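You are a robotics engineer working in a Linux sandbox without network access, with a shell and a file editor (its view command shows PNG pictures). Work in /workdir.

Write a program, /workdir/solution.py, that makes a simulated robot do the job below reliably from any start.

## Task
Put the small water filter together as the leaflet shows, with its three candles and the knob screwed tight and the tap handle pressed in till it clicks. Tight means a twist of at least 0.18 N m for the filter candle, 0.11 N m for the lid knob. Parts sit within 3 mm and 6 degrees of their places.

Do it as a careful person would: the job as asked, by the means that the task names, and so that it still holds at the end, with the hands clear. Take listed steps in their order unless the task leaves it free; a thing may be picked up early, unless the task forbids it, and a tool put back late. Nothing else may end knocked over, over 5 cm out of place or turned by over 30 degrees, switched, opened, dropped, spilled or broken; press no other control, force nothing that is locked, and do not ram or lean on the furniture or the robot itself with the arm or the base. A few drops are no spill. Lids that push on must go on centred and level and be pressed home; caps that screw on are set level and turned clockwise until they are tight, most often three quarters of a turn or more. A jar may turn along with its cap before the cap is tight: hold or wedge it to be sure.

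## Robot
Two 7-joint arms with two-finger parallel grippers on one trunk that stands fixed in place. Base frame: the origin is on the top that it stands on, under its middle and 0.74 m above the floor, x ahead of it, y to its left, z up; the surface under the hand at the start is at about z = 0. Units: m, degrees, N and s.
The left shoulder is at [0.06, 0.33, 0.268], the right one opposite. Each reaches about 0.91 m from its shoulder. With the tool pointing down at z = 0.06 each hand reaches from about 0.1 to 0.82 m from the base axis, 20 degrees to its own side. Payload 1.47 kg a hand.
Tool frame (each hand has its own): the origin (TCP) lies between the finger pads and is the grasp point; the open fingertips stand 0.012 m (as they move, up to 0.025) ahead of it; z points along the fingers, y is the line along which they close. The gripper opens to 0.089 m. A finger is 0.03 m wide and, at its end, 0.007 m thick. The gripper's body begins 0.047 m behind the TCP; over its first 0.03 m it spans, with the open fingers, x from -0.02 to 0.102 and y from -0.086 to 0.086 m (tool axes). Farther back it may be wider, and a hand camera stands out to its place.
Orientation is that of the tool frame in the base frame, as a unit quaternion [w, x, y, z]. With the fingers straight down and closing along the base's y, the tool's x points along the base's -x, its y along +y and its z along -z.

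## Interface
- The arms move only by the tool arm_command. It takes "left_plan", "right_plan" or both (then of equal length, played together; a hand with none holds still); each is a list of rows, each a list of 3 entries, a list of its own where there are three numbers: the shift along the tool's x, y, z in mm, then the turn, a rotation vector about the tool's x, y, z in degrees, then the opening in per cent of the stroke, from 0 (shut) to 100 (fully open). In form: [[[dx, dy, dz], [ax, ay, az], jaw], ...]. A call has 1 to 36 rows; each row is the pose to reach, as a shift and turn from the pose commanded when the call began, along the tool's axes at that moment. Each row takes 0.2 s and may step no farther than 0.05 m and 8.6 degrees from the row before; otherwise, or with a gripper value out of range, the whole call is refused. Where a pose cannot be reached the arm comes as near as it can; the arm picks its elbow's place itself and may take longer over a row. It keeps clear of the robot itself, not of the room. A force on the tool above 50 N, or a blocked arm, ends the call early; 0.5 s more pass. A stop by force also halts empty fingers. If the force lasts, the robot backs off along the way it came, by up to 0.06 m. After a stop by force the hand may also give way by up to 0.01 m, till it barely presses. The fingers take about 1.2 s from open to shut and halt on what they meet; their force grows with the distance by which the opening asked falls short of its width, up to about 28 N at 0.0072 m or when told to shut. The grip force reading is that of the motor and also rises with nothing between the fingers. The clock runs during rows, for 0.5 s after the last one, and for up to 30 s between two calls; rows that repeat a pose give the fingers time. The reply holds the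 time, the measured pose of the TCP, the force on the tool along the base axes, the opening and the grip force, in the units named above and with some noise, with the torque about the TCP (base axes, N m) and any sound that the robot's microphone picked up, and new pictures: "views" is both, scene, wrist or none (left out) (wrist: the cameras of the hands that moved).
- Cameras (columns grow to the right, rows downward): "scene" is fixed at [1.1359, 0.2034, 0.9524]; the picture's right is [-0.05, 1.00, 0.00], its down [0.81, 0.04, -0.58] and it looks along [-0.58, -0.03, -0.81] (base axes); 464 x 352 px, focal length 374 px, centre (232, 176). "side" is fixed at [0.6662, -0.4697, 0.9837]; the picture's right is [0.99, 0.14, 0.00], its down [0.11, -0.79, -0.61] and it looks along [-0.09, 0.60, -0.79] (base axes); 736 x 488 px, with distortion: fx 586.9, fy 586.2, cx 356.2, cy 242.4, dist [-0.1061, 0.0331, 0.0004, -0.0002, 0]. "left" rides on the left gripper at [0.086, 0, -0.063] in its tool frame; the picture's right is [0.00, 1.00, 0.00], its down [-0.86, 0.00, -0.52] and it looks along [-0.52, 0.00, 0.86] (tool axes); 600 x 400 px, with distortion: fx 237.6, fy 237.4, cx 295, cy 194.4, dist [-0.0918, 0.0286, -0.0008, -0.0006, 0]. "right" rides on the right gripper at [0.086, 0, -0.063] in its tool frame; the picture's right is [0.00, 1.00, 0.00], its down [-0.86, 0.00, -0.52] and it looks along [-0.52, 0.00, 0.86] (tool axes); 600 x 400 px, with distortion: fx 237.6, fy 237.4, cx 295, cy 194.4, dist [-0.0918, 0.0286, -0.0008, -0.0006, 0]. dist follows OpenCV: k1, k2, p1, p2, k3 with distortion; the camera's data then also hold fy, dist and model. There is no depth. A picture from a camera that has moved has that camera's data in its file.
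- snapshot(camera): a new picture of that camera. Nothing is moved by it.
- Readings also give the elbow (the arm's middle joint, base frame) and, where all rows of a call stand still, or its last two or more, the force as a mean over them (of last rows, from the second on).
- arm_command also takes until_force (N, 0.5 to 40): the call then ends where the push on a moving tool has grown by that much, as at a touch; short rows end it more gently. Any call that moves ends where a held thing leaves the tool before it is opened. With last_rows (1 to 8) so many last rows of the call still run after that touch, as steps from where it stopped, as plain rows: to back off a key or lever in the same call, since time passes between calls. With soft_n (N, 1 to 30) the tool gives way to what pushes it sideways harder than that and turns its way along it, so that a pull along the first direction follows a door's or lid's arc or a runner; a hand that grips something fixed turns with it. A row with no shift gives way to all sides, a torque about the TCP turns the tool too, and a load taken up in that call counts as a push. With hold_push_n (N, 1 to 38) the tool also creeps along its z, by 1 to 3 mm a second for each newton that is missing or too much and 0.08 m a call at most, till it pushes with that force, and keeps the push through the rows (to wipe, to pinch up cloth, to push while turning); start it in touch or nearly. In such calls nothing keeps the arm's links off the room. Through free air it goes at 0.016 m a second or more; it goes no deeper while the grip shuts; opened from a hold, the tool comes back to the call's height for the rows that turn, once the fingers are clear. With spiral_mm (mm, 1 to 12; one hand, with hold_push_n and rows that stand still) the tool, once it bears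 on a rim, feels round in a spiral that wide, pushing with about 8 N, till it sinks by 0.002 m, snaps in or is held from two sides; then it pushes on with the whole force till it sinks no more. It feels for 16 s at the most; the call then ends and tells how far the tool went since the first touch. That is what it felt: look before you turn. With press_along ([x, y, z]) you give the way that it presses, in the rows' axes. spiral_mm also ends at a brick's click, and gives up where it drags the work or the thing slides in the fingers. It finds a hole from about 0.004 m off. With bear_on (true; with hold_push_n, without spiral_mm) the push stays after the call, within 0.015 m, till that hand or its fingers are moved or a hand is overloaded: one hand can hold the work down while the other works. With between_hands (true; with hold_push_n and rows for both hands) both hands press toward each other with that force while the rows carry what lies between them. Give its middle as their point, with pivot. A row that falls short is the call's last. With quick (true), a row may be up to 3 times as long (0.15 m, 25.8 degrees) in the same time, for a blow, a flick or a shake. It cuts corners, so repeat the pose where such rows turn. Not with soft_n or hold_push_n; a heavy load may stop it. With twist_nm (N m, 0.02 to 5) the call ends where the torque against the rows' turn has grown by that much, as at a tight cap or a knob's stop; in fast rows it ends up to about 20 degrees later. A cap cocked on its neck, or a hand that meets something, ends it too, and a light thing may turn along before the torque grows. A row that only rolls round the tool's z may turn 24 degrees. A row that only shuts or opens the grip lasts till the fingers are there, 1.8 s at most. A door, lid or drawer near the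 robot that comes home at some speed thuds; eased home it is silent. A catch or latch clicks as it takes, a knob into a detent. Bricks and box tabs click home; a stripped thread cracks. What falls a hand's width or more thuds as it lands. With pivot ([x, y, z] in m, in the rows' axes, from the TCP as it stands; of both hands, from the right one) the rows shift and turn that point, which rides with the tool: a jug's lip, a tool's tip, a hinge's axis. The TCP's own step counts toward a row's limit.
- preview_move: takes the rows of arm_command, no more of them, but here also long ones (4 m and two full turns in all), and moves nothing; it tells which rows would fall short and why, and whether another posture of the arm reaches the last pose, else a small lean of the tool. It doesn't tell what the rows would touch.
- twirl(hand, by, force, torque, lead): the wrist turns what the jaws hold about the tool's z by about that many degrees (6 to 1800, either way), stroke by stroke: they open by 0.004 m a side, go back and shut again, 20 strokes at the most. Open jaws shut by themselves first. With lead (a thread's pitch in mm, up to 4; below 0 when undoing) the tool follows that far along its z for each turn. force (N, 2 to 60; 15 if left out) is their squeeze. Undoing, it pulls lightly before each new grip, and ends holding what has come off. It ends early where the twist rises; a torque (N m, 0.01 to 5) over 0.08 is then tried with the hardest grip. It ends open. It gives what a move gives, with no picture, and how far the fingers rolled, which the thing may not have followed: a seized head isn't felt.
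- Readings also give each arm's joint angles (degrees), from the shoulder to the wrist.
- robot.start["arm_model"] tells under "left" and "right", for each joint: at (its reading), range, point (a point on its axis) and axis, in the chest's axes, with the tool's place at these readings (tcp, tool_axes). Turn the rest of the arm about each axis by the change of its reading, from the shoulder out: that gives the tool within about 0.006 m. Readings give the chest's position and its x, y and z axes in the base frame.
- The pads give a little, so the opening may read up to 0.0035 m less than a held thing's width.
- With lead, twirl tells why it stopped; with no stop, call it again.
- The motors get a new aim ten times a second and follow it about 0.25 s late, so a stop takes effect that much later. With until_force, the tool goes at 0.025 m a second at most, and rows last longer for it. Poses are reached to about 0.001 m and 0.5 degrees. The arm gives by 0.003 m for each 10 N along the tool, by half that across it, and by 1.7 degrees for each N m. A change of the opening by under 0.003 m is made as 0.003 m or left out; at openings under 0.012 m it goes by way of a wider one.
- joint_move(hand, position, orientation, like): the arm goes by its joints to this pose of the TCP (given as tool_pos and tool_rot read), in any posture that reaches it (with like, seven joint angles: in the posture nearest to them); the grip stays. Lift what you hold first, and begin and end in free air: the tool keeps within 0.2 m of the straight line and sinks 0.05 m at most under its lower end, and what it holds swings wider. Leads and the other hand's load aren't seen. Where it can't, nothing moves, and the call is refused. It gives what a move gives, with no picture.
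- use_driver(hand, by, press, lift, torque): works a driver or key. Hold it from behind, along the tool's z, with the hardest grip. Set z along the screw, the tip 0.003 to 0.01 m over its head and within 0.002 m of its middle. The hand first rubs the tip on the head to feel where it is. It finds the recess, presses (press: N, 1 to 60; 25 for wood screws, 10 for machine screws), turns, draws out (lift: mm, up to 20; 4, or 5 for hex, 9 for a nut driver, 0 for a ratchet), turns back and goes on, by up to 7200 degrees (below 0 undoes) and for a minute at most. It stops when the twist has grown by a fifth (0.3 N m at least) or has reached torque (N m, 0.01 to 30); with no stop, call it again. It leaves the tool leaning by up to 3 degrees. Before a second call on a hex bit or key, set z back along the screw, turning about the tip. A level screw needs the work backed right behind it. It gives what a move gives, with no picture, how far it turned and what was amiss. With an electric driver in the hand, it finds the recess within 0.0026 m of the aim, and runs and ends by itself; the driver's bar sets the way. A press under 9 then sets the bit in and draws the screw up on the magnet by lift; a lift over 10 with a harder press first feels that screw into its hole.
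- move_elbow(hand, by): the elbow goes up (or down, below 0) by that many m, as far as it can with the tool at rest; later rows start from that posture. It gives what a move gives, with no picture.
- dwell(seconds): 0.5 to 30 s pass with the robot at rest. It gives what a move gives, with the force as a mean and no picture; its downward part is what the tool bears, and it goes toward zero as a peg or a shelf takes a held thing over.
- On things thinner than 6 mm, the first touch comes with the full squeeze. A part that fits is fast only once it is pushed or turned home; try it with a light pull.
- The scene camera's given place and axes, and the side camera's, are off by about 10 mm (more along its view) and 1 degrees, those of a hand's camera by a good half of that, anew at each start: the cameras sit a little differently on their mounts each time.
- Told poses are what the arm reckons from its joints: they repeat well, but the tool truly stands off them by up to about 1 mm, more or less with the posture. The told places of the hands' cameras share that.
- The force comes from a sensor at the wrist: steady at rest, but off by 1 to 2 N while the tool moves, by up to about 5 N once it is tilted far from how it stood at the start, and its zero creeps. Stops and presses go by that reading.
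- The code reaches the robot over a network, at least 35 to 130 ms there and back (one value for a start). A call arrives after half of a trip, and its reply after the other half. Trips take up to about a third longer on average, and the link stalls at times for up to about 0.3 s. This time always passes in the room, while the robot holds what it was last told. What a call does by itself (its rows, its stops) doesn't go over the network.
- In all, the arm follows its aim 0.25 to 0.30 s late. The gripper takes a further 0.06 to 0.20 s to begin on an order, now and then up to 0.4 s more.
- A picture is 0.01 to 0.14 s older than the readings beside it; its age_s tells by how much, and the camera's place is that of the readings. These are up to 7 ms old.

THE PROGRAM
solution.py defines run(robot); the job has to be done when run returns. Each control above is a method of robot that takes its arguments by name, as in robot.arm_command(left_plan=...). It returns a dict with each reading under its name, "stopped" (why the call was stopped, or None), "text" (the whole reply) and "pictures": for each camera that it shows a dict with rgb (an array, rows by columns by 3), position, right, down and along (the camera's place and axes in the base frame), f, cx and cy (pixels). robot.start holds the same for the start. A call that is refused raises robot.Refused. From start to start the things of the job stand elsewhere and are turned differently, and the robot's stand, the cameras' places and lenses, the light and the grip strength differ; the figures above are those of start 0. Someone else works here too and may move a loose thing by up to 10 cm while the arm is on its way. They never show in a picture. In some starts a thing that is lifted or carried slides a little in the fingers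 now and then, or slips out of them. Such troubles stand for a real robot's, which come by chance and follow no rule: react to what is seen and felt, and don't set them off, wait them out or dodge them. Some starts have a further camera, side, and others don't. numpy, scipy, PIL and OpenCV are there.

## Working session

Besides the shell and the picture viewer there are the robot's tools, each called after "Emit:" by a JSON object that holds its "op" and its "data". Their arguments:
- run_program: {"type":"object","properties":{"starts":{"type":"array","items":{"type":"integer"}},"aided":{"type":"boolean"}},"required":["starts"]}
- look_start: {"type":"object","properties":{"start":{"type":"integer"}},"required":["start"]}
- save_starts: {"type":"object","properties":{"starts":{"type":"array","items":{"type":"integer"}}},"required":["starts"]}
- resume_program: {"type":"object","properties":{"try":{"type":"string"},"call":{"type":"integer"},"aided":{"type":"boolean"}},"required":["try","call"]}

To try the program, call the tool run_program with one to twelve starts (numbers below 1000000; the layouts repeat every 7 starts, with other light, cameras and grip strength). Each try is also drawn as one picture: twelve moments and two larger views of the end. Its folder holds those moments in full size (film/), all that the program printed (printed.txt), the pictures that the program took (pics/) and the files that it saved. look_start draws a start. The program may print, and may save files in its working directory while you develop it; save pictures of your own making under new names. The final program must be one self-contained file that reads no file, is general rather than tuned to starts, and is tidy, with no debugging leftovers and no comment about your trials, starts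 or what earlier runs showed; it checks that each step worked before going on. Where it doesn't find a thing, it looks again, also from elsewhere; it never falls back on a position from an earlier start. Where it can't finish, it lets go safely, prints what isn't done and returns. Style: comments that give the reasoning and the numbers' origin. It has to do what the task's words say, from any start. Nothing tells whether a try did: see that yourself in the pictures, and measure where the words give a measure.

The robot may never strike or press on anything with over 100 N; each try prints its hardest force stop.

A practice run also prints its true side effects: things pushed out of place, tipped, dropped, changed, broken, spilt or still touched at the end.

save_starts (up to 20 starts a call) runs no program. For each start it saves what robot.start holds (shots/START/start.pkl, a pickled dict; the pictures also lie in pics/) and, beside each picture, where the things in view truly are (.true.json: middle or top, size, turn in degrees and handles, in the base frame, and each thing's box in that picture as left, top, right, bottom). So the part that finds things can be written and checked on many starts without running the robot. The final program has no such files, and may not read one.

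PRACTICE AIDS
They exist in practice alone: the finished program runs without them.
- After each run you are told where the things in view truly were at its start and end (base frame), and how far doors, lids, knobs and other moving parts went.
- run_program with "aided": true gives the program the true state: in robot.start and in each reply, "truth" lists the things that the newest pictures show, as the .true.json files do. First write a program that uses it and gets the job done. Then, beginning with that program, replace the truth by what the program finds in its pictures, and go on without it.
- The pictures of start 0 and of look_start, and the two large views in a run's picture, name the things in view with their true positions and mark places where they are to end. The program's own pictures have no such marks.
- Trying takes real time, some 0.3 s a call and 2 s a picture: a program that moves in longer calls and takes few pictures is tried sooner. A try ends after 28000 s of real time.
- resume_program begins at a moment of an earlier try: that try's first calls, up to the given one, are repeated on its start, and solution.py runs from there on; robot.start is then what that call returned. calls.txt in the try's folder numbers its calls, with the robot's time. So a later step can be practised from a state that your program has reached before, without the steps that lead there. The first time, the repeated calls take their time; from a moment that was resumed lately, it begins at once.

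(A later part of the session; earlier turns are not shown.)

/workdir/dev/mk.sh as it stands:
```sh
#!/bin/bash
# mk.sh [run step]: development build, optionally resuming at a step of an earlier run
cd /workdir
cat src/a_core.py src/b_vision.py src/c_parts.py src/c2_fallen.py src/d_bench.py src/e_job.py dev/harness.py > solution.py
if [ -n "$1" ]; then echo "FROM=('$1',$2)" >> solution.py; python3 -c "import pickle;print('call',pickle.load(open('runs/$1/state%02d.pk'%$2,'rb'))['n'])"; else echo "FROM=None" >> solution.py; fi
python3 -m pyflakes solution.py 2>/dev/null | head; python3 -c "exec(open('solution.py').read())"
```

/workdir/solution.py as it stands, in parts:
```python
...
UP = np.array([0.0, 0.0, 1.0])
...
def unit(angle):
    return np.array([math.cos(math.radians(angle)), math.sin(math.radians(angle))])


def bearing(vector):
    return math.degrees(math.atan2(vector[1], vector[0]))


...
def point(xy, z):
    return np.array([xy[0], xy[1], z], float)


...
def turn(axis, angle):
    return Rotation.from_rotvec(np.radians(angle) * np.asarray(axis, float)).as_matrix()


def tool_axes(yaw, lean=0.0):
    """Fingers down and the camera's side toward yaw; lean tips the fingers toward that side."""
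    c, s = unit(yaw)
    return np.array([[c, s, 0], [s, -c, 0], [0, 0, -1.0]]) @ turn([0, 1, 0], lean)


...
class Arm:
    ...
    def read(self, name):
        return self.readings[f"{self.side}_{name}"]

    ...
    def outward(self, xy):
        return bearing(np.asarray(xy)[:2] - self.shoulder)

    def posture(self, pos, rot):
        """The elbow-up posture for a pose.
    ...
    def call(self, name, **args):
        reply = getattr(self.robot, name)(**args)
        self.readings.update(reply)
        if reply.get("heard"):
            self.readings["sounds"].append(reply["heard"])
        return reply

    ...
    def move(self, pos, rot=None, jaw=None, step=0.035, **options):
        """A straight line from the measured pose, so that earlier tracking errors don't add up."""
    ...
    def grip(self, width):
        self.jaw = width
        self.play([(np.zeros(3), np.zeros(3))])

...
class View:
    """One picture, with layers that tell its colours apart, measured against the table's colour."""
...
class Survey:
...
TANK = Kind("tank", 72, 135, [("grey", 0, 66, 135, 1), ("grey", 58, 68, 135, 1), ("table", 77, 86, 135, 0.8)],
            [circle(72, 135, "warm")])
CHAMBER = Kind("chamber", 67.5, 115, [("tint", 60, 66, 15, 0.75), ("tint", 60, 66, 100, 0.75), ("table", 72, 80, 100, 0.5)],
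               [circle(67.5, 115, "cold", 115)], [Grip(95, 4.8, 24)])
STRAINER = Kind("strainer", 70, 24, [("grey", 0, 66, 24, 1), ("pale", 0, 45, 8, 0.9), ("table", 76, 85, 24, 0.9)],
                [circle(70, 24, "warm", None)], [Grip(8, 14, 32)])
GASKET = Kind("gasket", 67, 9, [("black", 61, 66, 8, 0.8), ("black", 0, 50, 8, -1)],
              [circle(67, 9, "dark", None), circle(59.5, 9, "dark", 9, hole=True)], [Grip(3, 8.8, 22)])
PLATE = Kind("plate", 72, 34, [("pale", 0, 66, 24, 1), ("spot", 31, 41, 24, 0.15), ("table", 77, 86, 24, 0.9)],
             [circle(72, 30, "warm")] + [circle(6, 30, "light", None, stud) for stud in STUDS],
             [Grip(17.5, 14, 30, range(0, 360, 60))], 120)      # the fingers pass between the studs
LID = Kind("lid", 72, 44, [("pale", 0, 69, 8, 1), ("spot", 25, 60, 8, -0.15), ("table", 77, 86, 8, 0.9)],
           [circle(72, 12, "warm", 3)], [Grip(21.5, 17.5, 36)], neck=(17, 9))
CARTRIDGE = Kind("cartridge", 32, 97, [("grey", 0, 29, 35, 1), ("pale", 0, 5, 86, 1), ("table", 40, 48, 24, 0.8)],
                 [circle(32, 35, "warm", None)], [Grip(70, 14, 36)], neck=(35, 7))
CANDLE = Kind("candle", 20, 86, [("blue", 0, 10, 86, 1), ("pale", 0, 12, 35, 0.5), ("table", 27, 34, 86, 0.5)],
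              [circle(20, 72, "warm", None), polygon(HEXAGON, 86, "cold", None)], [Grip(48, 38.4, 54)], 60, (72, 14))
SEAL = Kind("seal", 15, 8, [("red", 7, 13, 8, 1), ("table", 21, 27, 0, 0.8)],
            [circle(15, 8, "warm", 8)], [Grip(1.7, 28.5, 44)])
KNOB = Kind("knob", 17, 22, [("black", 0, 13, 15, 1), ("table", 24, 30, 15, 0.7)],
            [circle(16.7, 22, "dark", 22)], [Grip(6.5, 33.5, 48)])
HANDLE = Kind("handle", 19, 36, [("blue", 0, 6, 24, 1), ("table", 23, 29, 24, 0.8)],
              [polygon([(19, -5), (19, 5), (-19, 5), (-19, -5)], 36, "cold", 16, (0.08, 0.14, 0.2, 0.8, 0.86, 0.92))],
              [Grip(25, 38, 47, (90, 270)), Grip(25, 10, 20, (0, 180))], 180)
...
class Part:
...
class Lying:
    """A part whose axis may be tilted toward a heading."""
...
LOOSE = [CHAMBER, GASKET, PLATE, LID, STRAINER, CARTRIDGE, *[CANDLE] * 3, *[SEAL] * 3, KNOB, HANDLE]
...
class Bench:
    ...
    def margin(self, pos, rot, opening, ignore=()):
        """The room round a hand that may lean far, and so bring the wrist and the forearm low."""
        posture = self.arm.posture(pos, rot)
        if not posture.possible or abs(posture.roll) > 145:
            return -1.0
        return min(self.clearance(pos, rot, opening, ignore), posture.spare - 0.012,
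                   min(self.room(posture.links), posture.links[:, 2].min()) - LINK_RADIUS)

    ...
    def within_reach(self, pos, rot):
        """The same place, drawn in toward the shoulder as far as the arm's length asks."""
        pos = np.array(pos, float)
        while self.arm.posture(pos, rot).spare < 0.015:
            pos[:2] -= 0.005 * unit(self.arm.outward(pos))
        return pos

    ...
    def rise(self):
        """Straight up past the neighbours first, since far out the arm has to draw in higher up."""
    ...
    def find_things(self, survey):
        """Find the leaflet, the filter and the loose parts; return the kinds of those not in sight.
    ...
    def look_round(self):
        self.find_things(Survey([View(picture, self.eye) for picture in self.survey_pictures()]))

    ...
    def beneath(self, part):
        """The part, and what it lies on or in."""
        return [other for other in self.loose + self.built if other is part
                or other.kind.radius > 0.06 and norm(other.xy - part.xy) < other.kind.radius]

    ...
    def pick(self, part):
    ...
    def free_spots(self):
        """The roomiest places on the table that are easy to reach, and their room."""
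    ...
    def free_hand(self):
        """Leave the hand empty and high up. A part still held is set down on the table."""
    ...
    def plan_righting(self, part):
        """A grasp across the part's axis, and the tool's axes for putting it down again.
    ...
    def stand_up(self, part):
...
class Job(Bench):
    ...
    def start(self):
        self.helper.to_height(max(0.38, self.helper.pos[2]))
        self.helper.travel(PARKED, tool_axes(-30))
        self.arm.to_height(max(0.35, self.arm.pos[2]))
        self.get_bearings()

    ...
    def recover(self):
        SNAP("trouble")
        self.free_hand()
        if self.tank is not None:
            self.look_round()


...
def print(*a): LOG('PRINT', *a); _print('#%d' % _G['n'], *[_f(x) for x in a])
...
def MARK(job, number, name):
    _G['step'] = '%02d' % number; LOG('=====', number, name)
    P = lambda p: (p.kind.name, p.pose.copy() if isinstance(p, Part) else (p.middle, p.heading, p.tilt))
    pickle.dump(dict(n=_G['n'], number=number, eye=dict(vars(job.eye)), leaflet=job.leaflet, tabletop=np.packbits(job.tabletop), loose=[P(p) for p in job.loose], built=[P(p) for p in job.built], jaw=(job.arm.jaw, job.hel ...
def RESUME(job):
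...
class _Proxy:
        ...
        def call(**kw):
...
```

```bash
cd /workdir; cat > dev/drop2.py <<'E'

def _drop(job, kind, rng, lean=None):
    arm = job.arm
    parts = [p for p in job.loose if p.kind is kind and isinstance(p, Part)]
    if not parts: return
    part = parts[rng.integers(len(parts))]
    try:
        job.pick(part)
        d = unit(arm.outward(part.xy) + rng.uniform(0, 360))
        lean = rng.uniform(25, 45) if lean is None else lean
        pos = point(arm.pos, rng.uniform(.06, .10) + job.grip.tip + .03)
        if kind in (GASKET, PLATE): pos[:2] += rng.uniform(.04, .07) * unit(bearing(job.tank.xy - part.xy) + rng.choice([-90, 90]))
        if job.leaflet and (part.xy - job.leaflet[0]) @ unit(job.leaflet[1]) > -.12: pos[:2] -= .05 * unit(job.leaflet[1])
        rot = turn(point(d, 0), lean) @ arm.rot
        arm.move(job.within_reach(pos, arm.rot)); arm.move(arm.pos, rot)
        job.held = None; arm.grip(job.grip.opening + .015)
    except Trouble as e:
        LOG('drop trouble', kind.name, str(e)); job.held = None; arm.grip(.06)
        if part in job.loose: job.loose.remove(part)
    arm.call('dwell', seconds=2); arm.goal = (arm.pos, tool_axes(arm.yaw)); arm.move(arm.pos + .03 * UP); job.rise()
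def _tipped(job):
    o = job.robot.snapshot(camera='scene') if 0 else None
def _run(robot):
    job = Job(robot); first = RESUME(job)
    if first < 1: MARK(job, 0, 'start'); job.start()
    if first < 2:
        MARK(job, 1, 'drops')
        rng = np.random.default_rng(int(robot.start['left_tool_pos'][0] * 1e4) + SEED)
        for kind in DROPS: _drop(job, kind, rng, {CHAMBER: 45, GASKET: 3, PLATE: 3}.get(kind))
    if first < 3: MARK(job, 2, 'survey'); job.look_round()
    for number, kind in enumerate([HANDLE, CARTRIDGE, PLATE, SEAL, CANDLE, GASKET, CHAMBER, STRAINER, LID, KNOB], 3):
        if number < first: continue
        MARK(job, number, kind.name)
        for attempt in range(3):
            try:
                if attempt: job.recover()
                for part in [p for p in job.loose if p.kind is kind and isinstance(p, Lying)]:
                    job.stand_up(part); LOG('STOOD', kind.name)
                break
            except (Trouble, robot.Refused) as e: print(kind.name, e)
    job.free_hand()
E
dev/mk.sh; cat dev/drop2.py >> solution.py; echo "SEED=1; DROPS=(KNOB,HANDLE,CANDLE,CHAMBER,GASKET)" >> solution.py; python3 -c "exec(open('solution.py').read())"
cat > dev/w4.py <<'E'
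# offline: look_round + plans on a saved run
import sys,glob,pickle,time
exec(''.join(open(f'/workdir/src/{n}.py').read() for n in ('a_core','b_vision','c_parts','c2_fallen','d_bench','e_job')))
np.set_printoptions(precision=1,suppress=True,linewidth=200)
def LOG(*a): print('  ',*a)
def load(f): return pickle.load(open(f,'rb'))
def job_of(run,k):
    class R: start=load('/workdir/shots/0/start.pkl')
    job=Job(R); s=load(f'/workdir/runs/{run}/state{k:02d}.pk'); K={k.name:k for k in LOOSE+[TANK]}
    vars(job.eye).update(s['eye']); job.leaflet=s['leaflet']; job.tabletop=np.unpackbits(s['tabletop'])[:job.tabletop.size].reshape(job.tabletop.shape)>0
    job.rounds=1; job.loose=[Part(K[n],p) if len(p)==6 else Lying(K[n],*p) for n,p in s['loose']]; job.built=[Part(K[n],p) for n,p in s['built']]; job.tank=job.built[0]
    return job
if __name__=='__main__':
  for run in sys.argv[1:]:
    job=job_of(run,2); t=time.time()
    job.find_things(Survey([View(load(f)['pic'],job.eye) for f in sorted(glob.glob(f'/workdir/runs/{run}/*_02.pkl'))])); print(run,'time',time.time()-t)
    for p in list(job.loose):
        if isinstance(p,Lying) and p.tilt>15:
            t=time.time()
            try: l,pos,rot,g,up=job.plan_righting(p)
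            except Trouble as e: print(e); continue
            print(p.kind.name,round(p.tilt),round(p.heading),pos*1000,'lean',round(math.degrees(math.acos(-rot[2,2]))),'camera up' if rot[2,0]>0 else 'camera down',up is not None and round(math.degrees(math.acos(-up[2,2]))),job.arm.posture(pos,rot).angles,round(job.margin(pos,rot,g.opening,job.beneath(p))*1000,1),round(time.time()-t,1))
    print([(round(v*1000),np.round(xy*1000).tolist()) for v,xy in job.free_spots()])
E
python3 dev/w4.py 030_start1 030_start3 030_start4 030_start5 2>&1 | grep -v stray | cut -c1-420
```

```text
   lie chamber [(0, 0.9), (0, 0.86), (0, 0.82), (89, 0.69)] [ 183.9 -182.1   57.5] [299.7  -0. ]
   lie plate [(1, 0.96), (8, 0.94), (6, 0.9), (10, 0.96)] [614.7 277.6  17.5] [352.8   1.3]
   lie cartridge [(0, 0.91), (0, 0.88), (0, 0.84), (90, 0.74), (118, 0.79)] [661.3 392.8  18.6] [337.3  -0.5]
   lie cartridge [(0, 0.59), (0, 0.56), (-2, 0.53), (92, 0.62), (112, 0.62)] [489.2 137.   36.2] [181.1 111.7]
   lie cartridge [(0, 0.69), (0, 0.69), (0, 0.69), (91, 0.7), (112, 0.72)] [791.5 535.8  36.3] [ 41. 112.]
   lie candle [(-7, 0.53), (-3, 0.49), (-1, 0.43), (90, 0.87)] [494.6 140.5  17.2] [273.1  90. ]
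   lie candle [(0, 0.83), (1, 0.79), (1, 0.75), (92, 0.42)] [768.3 408.3  40.7] [326.5   0.1]
   lie candle [(0, 0.52), (-8, 0.5), (2, 0.44), (90, 0.87)] [494.5 140.5  17.6] [273.3  89.9]
   lie candle [(0, 0.83), (1, 0.79), (1, 0.75), (92, 0.42)] [768.3 408.3  40.7] [326.5   0.1]
   lie candle [(0, 0.5), (0, 0.46), (-1, 0.43), (91, 0.85)] [494.7 141.3  16.6] [274.6  90.7]
   lie seal [(1, 0.82), (0, 0.8), (5, 0.75), (86, 0.66)] [648.3  -2.8   3.6] [337.5   1.3]
   lie seal [(0, 0.83), (6, 0.79), (12, 0.75), (48, 0.76)] [584.  132.6   3.9] [367.3   0.1]
   lie seal [(0, 0.82), (3, 0.79), (-2, 0.75), (89, 0.7)] [584.2 131.8   4.1] [296.4   0.1]
   lie knob [(0, 0.61), (5, 0.57), (0, 0.53), (39, 0.66), (84, 0.73), (180, 0.6)] [595.1 173.   16.4] [ 4.1 83.5]
   lie knob [(0, 0.52), (0, 0.51), (0, 0.5), (39, 0.54), (86, 0.53), (180, 0.53)] [85.6 70.1 16.5] [80.2 39. ]
   lie knob [(0, 0.51), (0, 0.5), (0, 0.49), (39, 0.52), (86, 0.52), (180, 0.49)] [91.3 21.7 17.6] [209.7  86. ]
   lie handle [(-2, 0.56), (-2, 0.48), (3, 0.54), (118, 0.78), (187, 0.68)] [539.2 175.7   5.9] [281.8 117.6]
   lie handle [(-8, 0.32), (2, 0.44), (3, 0.53), (110, 0.34), (180, 0.33)] [770.2 412.9  74.7] [360.5   2.6]
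   lie handle [(5, 0.66), (3, 0.63), (11, 0.59), (110, 0.52), (176, 0.62)] [491.9 177.9  24. ] [272.9   5.1]
   found [('gasket', [138.0, 55.0], -1), ('lid', [729.0, 157.0], -1), ('strainer', [140.0, 55.0], -1), ('candle', [711.0, 356.0], -1), ('seal', [649.0, -3.0], -1), ('seal', [584.0, 132.0], -1), ('chamber', [184.0, -182.0], 0), ('plate', [615.0, 278.0], 1), ('cartridge', [661.0, 393.0], 0), ('candle', [495.0, 140.0], 90), ('candle', [768.0, 408.0], 0), ('knob', [595.0, 173.0], 84), ('handle', [539.0, 176.0], 118)] ['s
030_start1 time 29.318886518478394
candle 90 273 [495.  131.6  29.1] lean 15 camera up False [ 21.8  19.4   0.  131.   31.4  26.7 -92.9] 3.3 0.0
knob 84 4 [599.3 173.3  29.6] lean 15 camera down 59 [14.6 42.5  0.  87.7  5.8 64.1 14.7] -3.1 0.0
the handle lies where it cannot be taken
[(106, [378.0, -146.0]), (103, [433.0, -146.0]), (87, [484.0, -119.0]), (85, [337.0, -109.0]), (77, [456.0, 276.0]), (74, [262.0, -39.0]), (73, [300.0, -73.0]), (71, [531.0, -91.0]), (71, [686.0, 516.0]), (63, [409.0, 244.0]), (62, [481.0, 326.0]), (61, [552.0, 402.0])]
   lie chamber [(-8, 0.76), (-7, 0.75), (-9, 0.72), (90, 0.93)] [ 471.  -143.7   67.2] [33. 90.]
   lie chamber [(9, 0.76), (9, 0.75), (8, 0.72), (90, 0.93)] [ 471.1 -143.5   67.4] [32.5 89.7]
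   lie chamber [(9, 0.77), (8, 0.75), (8, 0.72), (90, 0.85)] [ 476.5 -137.6   67.5] [-52.1  90. ]
   lie cartridge [(0, 0.92), (0, 0.9), (0, 0.86), (97, 0.74), (132, 0.82)] [636.5 427.4  17.6] [336.4   0.1]
   lie cartridge [(0, 0.65), (0, 0.63), (0, 0.6), (90, 0.64), (112, 0.65)] [505.9 440.4  36.3] [174.3 112. ]
   lie cartridge [(0, 0.58), (0, 0.55), (-3, 0.51), (94, 0.6), (111, 0.6)] [523.5 175.5  27.2] [248.1  93.7]
   lie candle [(-30, 0.49), (-19, 0.45), (-13, 0.42), (92, 0.83)] [510.6 439.9  19.4] [272.1  92.3]
   lie candle [(0, 0.47), (0, 0.43), (-4, 0.38), (90, 0.8)] [525.5 175.1  18.9] [340.2  90.4]
   lie candle [(0, 0.47), (0, 0.43), (-4, 0.38), (90, 0.8)] [525.5 175.1  18.9] [340.2  90.4]
   lie candle [(-4, 0.45), (0, 0.44), (0, 0.5), (90, 0.58)] [499.1 519.2  20.1] [285.5  90.1]
   lie seal [(2, 0.79), (5, 0.75), (4, 0.71), (91, 0.68)] [624.9 157.    2.4] [318.2   1.6]
   lie seal [(0, 0.79), (3, 0.76), (2, 0.72), (103, 0.72)] [637.5  30.3   4. ] [364.9   0. ]
   lie seal [(3, 0.78), (6, 0.75), (8, 0.72), (96, 0.67)] [646.2 110.6   3.8] [325.6   2.7]
   lie knob [(-4, 0.87), (-1, 0.84), (2, 0.8), (45, 0.86), (80, 0.8), (180, 0.89)] [452.2 309.9   7.1] [222.4 180.3]
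   lie knob [(0, 0.55), (0, 0.51), (0, 0.5), (39, 0.56), (87, 0.56), (180, 0.53)] [773.6 549.2  16.5] [198.4  39. ]
   lie knob [(3, 0.84), (12, 0.79), (5, 0.76), (38, 0.82), (86, 0.79), (180, 0.85)] [452.7 309.7   7.9] [305.4 180. ]
   lie handle [(3, 0.6), (-7, 0.52), (-5, 0.46), (113, 0.69), (180, 0.62)] [565.4 109.8   8.3] [  4.  113.4]
   lie handle [(18, 0.55), (19, 0.51), (20, 0.46), (110, 0.38), (167, 0.54)] [509.2 480.6  22.6] [270.7  17.5]
   lie handle [(0, 0.34), (0, 0.32), (0, 0.29), (110, 0.24), (180, 0.35)] [560.8 163.6  12. ] [  9. 180.]
   found [('gasket', [222.0, 29.0], -1), ('plate', [606.0, 308.0], -1), ('lid', [736.0, 191.0], -1), ('strainer', [221.0, 29.0], -1), ('candle', [720.0, 360.0], -1), ('seal', [637.0, 30.0], -1), ('seal', [646.0, 110.0], -1), ('chamber', [471.0, -144.0], 90), ('cartridge', [637.0, 427.0], 0), ('candle', [511.0, 440.0], 92), ('candle', [526.0, 175.0], 90), ('seal', [625.0, 157.0], 2), ('knob', [452.0, 310.0], 180), ('h
030_start3 time 37.01020956039429
chamber 90 33 [ 384.3 -123.    76.3] lean 45 camera down 45 [ 69.7  36.2   0.   98.8 -48.6  67.  -48.4] 43.9 0.0
candle 92 272 [511.4 419.5  29.7] lean 45 camera up 47 [  6.   26.4   0.  124.1 -58.   55.5 143.5] 12.6 0.0
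candle 90 340 [542.4 169.   30.4] lean 30 camera down 60 [18.7 46.4  0.  81.7 -0.6 81.9 -1. ] 10.3 0.0
knob 180 402 [444.7 303.   28.4] lean 55 camera up 39 [ 43.1  40.5   0.  145.9  80.9 -55.7   8.1] 19.8 0.0
handle 113 4 [569.1 110.1  26.2] lean 0 camera down False [ 23.4  32.3   0.  108.2   0.   39.4  27.4] 2.3 0.0
[(111, [270.0, -146.0]), (84, [305.0, -105.0]), (70, [336.0, -59.0]), (70, [654.0, 549.0]), (61, [389.0, 245.0]), (57, [253.0, -96.0]), (56, [592.0, -49.0]), (54, [329.0, -150.0]), (52, [603.0, 524.0]), (50, [692.0, 513.0]), (46, [386.0, -39.0]), (44, [492.0, 255.0])]
   lie chamber [(0, 0.46), (29, 0.46), (0, 0.43), (90, 0.64)] [ 256.2 -175.6   67.4] [130.4  89.9]
   lie chamber [(0, 0.91), (1, 0.87), (0, 0.83), (90, 0.7)] [ 263.9 -174.2   57.5] [318.9   0. ]
   lie chamber [(-1, 0.91), (0, 0.86), (0, 0.83), (91, 0.7)] [ 263.7 -174.2   57.3] [229.4  -1. ]
   lie cartridge [(0, 0.76), (0, 0.76), (11, 0.73), (90, 0.87), (91, 0.84)] [523.6 410.5  32. ] [148.5  90. ]
   lie cartridge [(0, 0.67), (0, 0.66), (0, 0.65), (90, 0.68), (112, 0.68)] [786.  542.9  36.2] [ 47.4 112.1]
   lie cartridge [(0, 0.73), (1, 0.74), (0, 0.72), (90, 0.76), (111, 0.75)] [694.3 643.1  31.8] [53.6 90. ]
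   lie candle [(0, 0.45), (0, 0.43), (0, 0.38), (90, 0.79)] [589.4 400.   20. ] [205.5  90. ]
   lie candle [(30, 0.52), (33, 0.53), (29, 0.52), (90, 0.61)] [571.5 283.5  20. ] [103.3  90. ]
   lie candle [(0, 0.79), (0, 0.76), (0, 0.72), (90, 0.38)] [485.3 245.3  42.7] [324.8  -0.4]
   lie candle [(30, 0.52), (33, 0.53), (29, 0.52), (90, 0.61)] [571.5 283.5  20. ] [103.3  90. ]
   lie candle [(0, 0.4), (0, 0.4), (0, 0.36), (89, 0.79)] [589.4 399.6  19.9] [205.2  89. ]
   lie candle [(0, 0.79), (0, 0.76), (0, 0.72), (90, 0.38)] [485.3 245.3  42.7] [324.8  -0.4]
   lie seal [(0, 0.81), (7, 0.77), (5, 0.74), (89, 0.67)] [645.5  -9.8   3.6] [316.4   0.2]
   lie seal [(0, 0.26), (0, 0.24), (2, 0.2), (93, 0.54)] [759.3 363.1  13.7] [153.9  93.1]
   lie seal [(2, 0.8), (5, 0.76), (7, 0.74), (84, 0.68)] [575.4 116.2   3.7] [335.7   1.6]
   lie knob [(0, 0.58), (3, 0.54), (4, 0.51), (39, 0.62), (86, 0.7), (180, 0.6)] [625.8 172.9  16.8] [148.6  86.1]
   lie knob [(0, 0.54), (0, 0.54), (0, 0.53), (39, 0.55), (86, 0.54), (180, 0.54)] [150.3 -32.2  16.6] [372.5  39. ]
   lie knob [(0, 0.55), (0, 0.52), (0, 0.5), (39, 0.56), (86, 0.56), (180, 0.54)] [778.2 544.4  16.5] [240.  39.]
   lie handle [(-4, 0.62), (-5, 0.57), (-4, 0.52), (110, 0.47), (184, 0.68)] [553.3 241.2  13. ] [ 66.  184.1]
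   lie handle [(0, 0.59), (5, 0.56), (11, 0.52), (112, 0.37), (173, 0.55)] [623.2 414.3  24. ] [206.9   0.4]
   found [('gasket', [199.0, -4.0], -1), ('plate', [616.0, 307.0], -1), ('lid', [754.0, 173.0], -1), ('strainer', [199.0, -2.0], -1), ('candle', [719.0, 362.0], -1), ('seal', [645.0, -10.0], -1), ('seal', [575.0, 117.0], -1), ('chamber', [264.0, -174.0], 0), ('cartridge', [524.0, 410.0], 90), ('candle', [589.0, 400.0], 90), ('candle', [485.0, 245.0], 0), ('seal', [759.0, 363.0], 93), ('knob', [626.0, 173.0], 86), ('h
030_start4 time 39.308432817459106
cartridge 90 149 [471.7 442.3  44.5] lean 15 camera up 65 [-16.1   8.7   0.  144.5  34.7  19.7 -79.7] 33.0 0.0
the candle lies where it cannot be taken
seal 93 154 [759.3 363.1  26.8] lean 0 camera down 52 [ -2.7  62.1   0.   54.8  -0.   63.1 -28.8] 1.3 0.0
knob 86 149 [625.  173.4  29.3] lean 0 camera down False [ 15.5  37.    0.   99.5  -0.   43.5 -15.9] 24.6 0.0
handle 176 246 [556.3 248.   30.3] lean 38 camera up False [  -3.8   36.5    0.   103.4   36.7   65.4 -141. ] 2.8 0.0
[(111, [648.0, 501.0]), (106, [453.0, -120.0]), (84, [698.0, 481.0]), (80, [408.0, -88.0]), (79, [594.0, 510.0]), (79, [507.0, -107.0]), (77, [639.0, 554.0]), (70, [393.0, 304.0]), (69, [618.0, 456.0]), (64, [359.0, -59.0]), (62, [437.0, 337.0]), (62, [383.0, 249.0])]
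   lie chamber [(0, 0.84), (0, 0.81), (0, 0.78), (90, 0.58)] [349.2 -72.6  57.5] [348.2   0. ]
   lie chamber [(0, 0.84), (0, 0.81), (0, 0.77), (89, 0.58)] [349.4 -72.9  58. ] [375.9  -0.1]
   lie chamber [(0, 0.84), (0, 0.81), (0, 0.78), (91, 0.58)] [349.1 -72.8  58.1] [258.3  -0.2]
   lie cartridge [(0, 0.86), (3, 0.84), (3, 0.8), (99, 0.81), (112, 0.83)] [727.4 508.3  17.5] [318.9  -0.1]
   lie cartridge [(0, 0.63), (0, 0.61), (-10, 0.58), (91, 0.62), (112, 0.63)] [600.8 400.5  36.3] [168.3 112. ]
   lie cartridge [(0, 0.75), (0, 0.74), (0, 0.72), (90, 0.75), (113, 0.75)] [710.6 627.5  32. ] [54.7 90.1]
   lie candle [(-7, 0.43), (-19, 0.4), (-1, 0.35), (89, 0.79)] [606.3 401.8  18.4] [113.2  89.3]
   lie candle [(0, 0.4), (0, 0.42), (0, 0.41), (90, 0.62)] [636.3 333.6  20.1] [293.7  89.9]
   lie candle [(0, 0.41), (0, 0.4), (0, 0.39), (90, 0.64)] [628.5 330.2  20. ] [282.4  90.2]
   lie candle [(0, 0.4), (0, 0.42), (0, 0.41), (90, 0.62)] [636.3 333.6  20.1] [293.7  89.9]
   lie candle [(-87, 0.65), (-87, 0.61), (-56, 0.53), (90, 0.78)] [606.9 401.7  19.3] [111.2  89.7]
   lie candle [(0, 0.41), (0, 0.4), (0, 0.39), (90, 0.64)] [628.5 330.2  20. ] [282.4  90.2]
   lie seal [(0, 0.79), (2, 0.76), (5, 0.72), (93, 0.64)] [563.8 -66.2   4. ] [322.4   0. ]
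   lie seal [(0, 0.81), (4, 0.77), (1, 0.73), (88, 0.65)] [647.  -30.8   4.2] [316.7   0. ]
   lie seal [(8, 0.84), (6, 0.79), (2, 0.75), (88, 0.67)] [597.9 110.4   2.4] [343.7   8. ]
   lie knob [(0, 0.61), (4, 0.57), (8, 0.53), (54, 0.69), (86, 0.7), (180, 0.62)] [640.4  63.3  13.3] [ 5.  85.7]
   lie knob [(0, 0.53), (0, 0.53), (0, 0.52), (39, 0.55), (86, 0.53), (180, 0.53)] [82.8 81.9 16.6] [330.7  38.8]
   lie knob [(0, 0.53), (0, 0.52), (0, 0.5), (39, 0.54), (87, 0.52), (180, 0.5)] [81.3 79.  16.6] [-48.5  38.8]
   lie handle [(0, 0.56), (-5, 0.6), (0, 0.57), (110, 0.74), (180, 0.65)] [569.7 140.2   8.7] [ 72.9 110.2]
   lie handle [(0, 0.36), (0, 0.36), (-3, 0.5), (111, 0.33), (180, 0.35)] [563.  421.8  71.8] [282.3  -3. ]
   lie handle [(0, 0.24), (10, 0.46), (0, 0.49), (110, 0.24), (180, 0.24)] [390.1 244.5  77.3] [204.4   0. ]
   found [('gasket', [138.0, 70.0], -1), ('plate', [619.0, 285.0], -1), ('lid', [743.0, 142.0], -1), ('strainer', [140.0, 69.0], -1), ('candle', [561.0, 418.0], -1), ('seal', [648.0, -31.0], -1), ('seal', [598.0, 110.0], -1), ('chamber', [349.0, -73.0], 0), ('cartridge', [727.0, 508.0], 0), ('candle', [606.0, 402.0], 89), ('candle', [636.0, 334.0], 90), ('seal', [564.0, -66.0], 0), ('knob', [640.0, 63.0], 86), ('hand
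030_start5 time 32.49594736099243
candle 89 113 [609.5 394.4  30.3] lean 0 camera down False [ -6.7  31.7   0.  108.5   0.   39.8 -73.5] 5.3 0.1
candle 90 294 [644.5 314.8  29.7] lean 45 camera up 45 [ 14.9  61.3   0.   61.2 -33.5  89.5 138.5] 23.7 0.1
knob 86 5 [644.6  63.7  29.6] lean 15 camera down 61 [21.9 61.3  0.  54.3  6.6 78.  26.1] 12.0 0.0
handle 110 73 [571.7 146.8  29.2] lean 15 camera down False [ 15.3  31.1   0.  110.1  22.8  41.6  70.7] 3.0 0.0
[(90, [445.0, 273.0]), (76, [396.0, 246.0]), (73, [470.0, 322.0]), (68, [497.0, -129.0]), (64, [484.0, 235.0]), (59, [710.0, 395.0]), (56, [516.0, 192.0]), (50, [493.0, 370.0]), (49, [367.0, 202.0]), (49, [266.0, 42.0]), (47, [628.0, 495.0]), (42, [502.0, -75.0])]
```

```bash
cd /workdir; ls; ls src dev; wc -l src/*; cat dev/mk.sh
```

```text
dev
pics
runs
shots
solution.py
src
start0
tmp
dev:
cal0.pkl
cal0.py
cal25.pkl
drop.py
drop2.py
e1.py
e10.py
e11.py
e12.py
e13.py
e14.py
e15.py
e16.py
e2.py
e3.py
e4.py
e5.py
e6.py
e7.py
e8.py
e9.py
geo.py
harness.py
kin.py
lib0.py
lib1.py
m1.py
m2.py
m3.py
m4.py
mk.sh
mos.py
s1.py
sh.py
src_026
src_029
v1.py
v10.py
v11.py
v12.py
v2.py
v3.py
v4.py
v5.py
v6.py
v7.py
v8.py
v9.py
vt.py
w1.py
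w2.py
w3.py
w4.py

src:
a_core.py
b_vision.py
c2_fallen.py
c_parts.py
d_bench.py
e_job.py
  243 src/a_core.py
  281 src/b_vision.py
  150 src/c2_fallen.py
  127 src/c_parts.py
  491 src/d_bench.py
  406 src/e_job.py
 1698 total
#!/bin/bash
# mk.sh [run step]: development build, optionally resuming at a step of an earlier run
cd /workdir
cat src/a_core.py src/b_vision.py src/c_parts.py src/c2_fallen.py src/d_bench.py src/e_job.py dev/harness.py > solution.py
if [ -n "$1" ]; then echo "FROM=('$1',$2)" >> solution.py; python3 -c "import pickle;print('call',pickle.load(open('runs/$1/state%02d.pk'%$2,'rb'))['n'])"; else echo "FROM=None" >> solution.py; fi
python3 -m pyflakes solution.py 2>/dev/null | head; python3 -c "exec(open('solution.py').read())"
```

```bash
cd /workdir; cat src/a_core.py
```

```text
import itertools
import math

import cv2
import numpy as np
from scipy import ndimage
from scipy.optimize import least_squares, minimize
from scipy.spatial.transform import Rotation

MM = 1e-3
UP = np.array([0.0, 0.0, 1.0])


class Trouble(Exception):
    """A step did not go as it should. The job looks again and repeats the step."""


# ---------------------------------------------------------------------------------------------
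# Geometry. Lengths are in metres and angles in degrees, in the base frame.
# ---------------------------------------------------------------------------------------------

def unit(angle):
    return np.array([math.cos(math.radians(angle)), math.sin(math.radians(angle))])


def bearing(vector):
    return math.degrees(math.atan2(vector[1], vector[0]))


def wrap(angle, period=360.0):
    return (angle + period / 2) % period - period / 2


def point(xy, z):
    return np.array([xy[0], xy[1], z], float)


def norm(vector):
    return float(np.linalg.norm(vector))


def turn(axis, angle):
    return Rotation.from_rotvec(np.radians(angle) * np.asarray(axis, float)).as_matrix()


def tool_axes(yaw, lean=0.0):
    """Fingers down and the camera's side toward yaw; lean tips the fingers toward that side."""
    c, s = unit(yaw)
    return np.array([[c, s, 0], [s, -c, 0], [0, 0, -1.0]]) @ turn([0, 1, 0], lean)


def fingertip(opening):
    """How far the fingertips stand ahead of the TCP: they swing on links 55 mm long."""
    return math.sqrt(0.055 ** 2 - (opening / 2 - 0.0089) ** 2) - 0.030


# ---------------------------------------------------------------------------------------------
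# The arms
# ---------------------------------------------------------------------------------------------

STROKE = 0.0888         # the gripper's full opening
SHOULDER_Z = 0.268
UPPER_ARM = (0.293, 0.0525)     # along the link and across it, from robot.start["arm_model"]
FOREARM = (0.3425, 0.0775)
HAND = (0.246, 0.076)           # from the wrist to the TCP, along the tool and across it
ROLL_LIMIT = 168.0      # the last joint ends at 175 degrees; driven past it, the elbow swings out
LINK_RADIUS = 0.055


class Posture:
    """angles: of the joints. spare: how much reach is left. links: points along the hand and the forearm."""

    def __init__(self, angles, spare, links):
        self.angles, self.spare, self.links, self.roll = angles, spare, links, angles[6]
        self.possible = spare > 0.012 and abs(self.roll) < ROLL_LIMIT and angles[3] < 172 and -85 < angles[5] < 165


class Arm:
    """One arm. Its elbow is kept up, in the upright plane through shoulder and hand."""

    def __init__(self, robot, side, readings):
        self.robot, self.side, self.readings = robot, side, readings
        self.sign = 1 if side == "right" else -1
        self.shoulder = np.array(robot.start["arm_model"][side]["point"][0][:2])
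        self.jaw = self.opening
        self.goal = (self.pos, self.rot)

    def read(self, name):
        return self.readings[f"{self.side}_{name}"]

    @property
    def pos(self):
        return np.array(self.read("tool_pos"), float)

    @property
    def rot(self):
        w, x, y, z = self.read("tool_rot")
        return Rotation.from_quat([x, y, z, w]).as_matrix()

    @property
    def yaw(self):
        return wrap(bearing(self.rot[:, 1]) + 90)

    @property
    def opening(self):
        return self.read("opening")

    @property
    def force(self):
        return np.array(self.read("force"), float)

    @property
    def moment(self):
        return np.array(self.read("moment"), float)

    @property
    def roll_left(self):
        """How far the wrist can still roll clockwise."""
        return ROLL_LIMIT - self.sign * self.read("joint angles")[6]

    def holds(self, width, play=2.5 * MM):
        """Whether the fingers have stopped on something that wide. The pads give a little."""
        return abs(self.opening - width) < play and self.opening > self.jaw + 0.6 * MM

    def outward(self, xy):
        return bearing(np.asarray(xy)[:2] - self.shoulder)

    def posture(self, pos, rot):
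        """The elbow-up posture for a pose.

        The wrist lies somewhere on a circle round the tool's axis. It is where the wrist's hinge
        comes square to the forearm, with the forearm rolled least."""
        fingers = rot[:, 2]
        behind = pos - HAND[0] * fingers
        first = np.cross(fingers, point(unit(self.outward(behind) + 90), 0))
        around = np.radians(np.arange(-180, 180, 3))[:, None]
        offset = (np.cos(around) * first + np.sin(around) * np.cross(fingers, first)) / norm(first)
        wrist, hinge = behind - HAND[1] * offset, np.cross(offset, fingers)
        (x, y), rise = (wrist[:, :2] - self.shoulder).T, wrist[:, 2] - SHOULDER_Z
        swing, out = np.arctan2(y, x), np.hypot(x, y)
        a, b, span = norm(UPPER_ARM), norm(FOREARM), np.hypot(out, rise)
        d, bend_a, bend_b = np.clip(span, 0.1, a + b - 1e-4), *np.radians([bearing(UPPER_ARM), bearing(FOREARM)])
        lift = np.arctan2(out, rise) - np.arccos((a * a + d * d - b * b) / (2 * a * d)) - bend_a
        elbow = np.arccos((a * a + b * b - d * d) / (2 * a * b)) - bend_a - bend_b
        forearm = np.stack([np.sin(elbow - lift) * np.cos(swing), np.sin(elbow - lift) * np.sin(swing), -np.cos(elbow - lift)], 1)
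        level = np.stack([-np.sin(swing), np.cos(swing), 0 * swing], 1)
        twist = np.arctan2((np.cross(level, hinge) * forearm).sum(1), (level * hinge).sum(1))
        k = np.argmin(3 * abs((forearm * hinge).sum(1)) + abs(twist))
        pitch = math.atan2(forearm[k] @ offset[k], forearm[k] @ fingers)
        roll = math.atan2(-offset[k] @ rot[:, 1], offset[k] @ rot[:, 0])
        angles = np.degrees([self.sign * swing[k], lift[k], 0, math.pi - elbow[k], self.sign * twist[k], pitch, self.sign * roll])
        links = [pos - back * fingers for back in (0.13, 0.19, 0.25)] + [wrist[k] - back * forearm[k] for back in (0, 0.08, 0.16, 0.24)]
        return Posture(angles, a + b - span[k], np.array(links))

    def call(self, name, **args):
        reply = getattr(self.robot, name)(**args)
        self.readings.update(reply)
        if reply.get("heard"):
            self.readings["sounds"].append(reply["heard"])
        return reply

    def play(self, rows, **options):
        """Send (shift in m, turn in degrees) rows in the tool's axes; return why they stopped."""
        plan = [[(np.asarray(shift) / MM).tolist(), np.asarray(rotation, float).tolist(),
                 min(100.0, 100 * self.jaw / STROKE)] for shift, rotation in rows]
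        stopped = self.call("arm_command", **{self.side + "_plan": plan}, views="none", **options)["stopped"]
        if stopped and "as was asked" not in stopped and "amount asked" not in stopped and "it sank" not in stopped:
            raise Trouble(stopped)
        return stopped

    def move(self, pos, rot=None, jaw=None, step=0.035, **options):
        """A straight line from the measured pose, so that earlier tracking errors don't add up."""
        self.goal = (np.array(pos, float), self.goal[1] if rot is None else rot)
        self.jaw = self.jaw if jaw is None else jaw
        shift = self.rot.T @ (self.goal[0] - self.pos)
        rotation = Rotation.from_matrix(self.rot.T @ self.goal[1]).as_rotvec(degrees=True)
        count = min(36, max(1, math.ceil(max(norm(shift) / step, norm(rotation) / 7))))
        return self.play([(shift * k / count, rotation * k / count) for k in range(1, count + 1)], **options)

    def to_height(self, z, **options):
        return self.move(point(self.goal[0], z), **options)

    def settle(self):
        """Joint friction leaves the tool up to a millimetre off: measure at rest and correct."""
        self.call("dwell", seconds=0.5)
        for _ in range(2):
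            tilt = Rotation.from_matrix(self.rot.T @ self.goal[1]).as_rotvec(degrees=True)
            if norm(self.goal[0] - self.pos) < 0.4 * MM and norm(tilt[:2]) < 0.3:
                break
            self.move(self.goal[0])
        if norm(self.goal[0] - self.pos) > 3 * MM or (self.rot * self.goal[1]).sum() < 1 + 2 * math.cos(math.radians(3)):
            raise Trouble("the hand does not get to its place")

    def travel(self, pos, rot, bound_for=None):
        """By the joints, into the posture that suits the place it is bound for after that.

        Between two elbow-up postures the hand stays level and arches upward."""
        x, y, z, w = Rotation.from_matrix(rot).as_quat()
        self.goal = (np.array(pos, float), rot)
        stopped = self.call("joint_move", hand=self.side, position=self.goal[0].tolist(),
                            orientation=[float(v) for v in (w, x, y, z)],
                            like=self.posture(pos if bound_for is None else bound_for, rot).angles.tolist())["stopped"]
        if stopped:
            raise Trouble(stopped)

    def grip(self, width):
        self.jaw = width
        self.play([(np.zeros(3), np.zeros(3))])

    def press(self, force):
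        """Creep straight down until the tool bears with that force."""
        self.play([(np.zeros(3), np.zeros(3))] * 3, hold_push_n=force, press_along=(-self.rot[2]).tolist())

    def sink(self, force):
        """Press on for as long as the tool keeps sinking."""
        for _ in range(5):
            before = self.pos[2]
            self.press(force)
            if before - self.pos[2] < 0.7 * MM or self.force[2] > force - 1.5:
                break

    def ease(self):
        """Take the load off. Under a press the arm gives by about 0.5 mm a newton."""
        self.play([(self.rot[2] * 0.5 * MM * max(0.0, self.force[2] - 1), np.zeros(3))])

    def bear(self, force):
        """Change the downward push to that force by position, so that the arm stays stiff.

        A pressing arm also shoves outward; drawing in by 0.15 mm a newton and giving way to what
        is left over keeps the push upright."""
        more = force - self.force[2]
        aside = 0.2 * self.force[:2] - 0.12 * more * unit(self.outward(self.pos))
        self.play([(self.rot.T @ point(aside, -0.5 * more) * MM, np.zeros(3))] * 2)

    def roll(self, angle, step, about=None, **options):
        """Turn clockwise, seen from above, about the upright line through the TCP or another point."""
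        count, down = math.ceil(abs(angle) / step), -self.rot[2]
        arm = np.zeros(3) if about is None else self.rot.T @ (self.pos - about)
        if about is None:
            down = np.array([0.0, 0.0, 1.0])    # only a pure roll may take long steps
        angles = angle * np.arange(1, count + 1) / count
        self.goal = (self.goal[0], turn(UP, -angle) @ self.goal[1])
        return self.play([(turn(down, a) @ arm - arm, a * down) for a in angles], **options)
```

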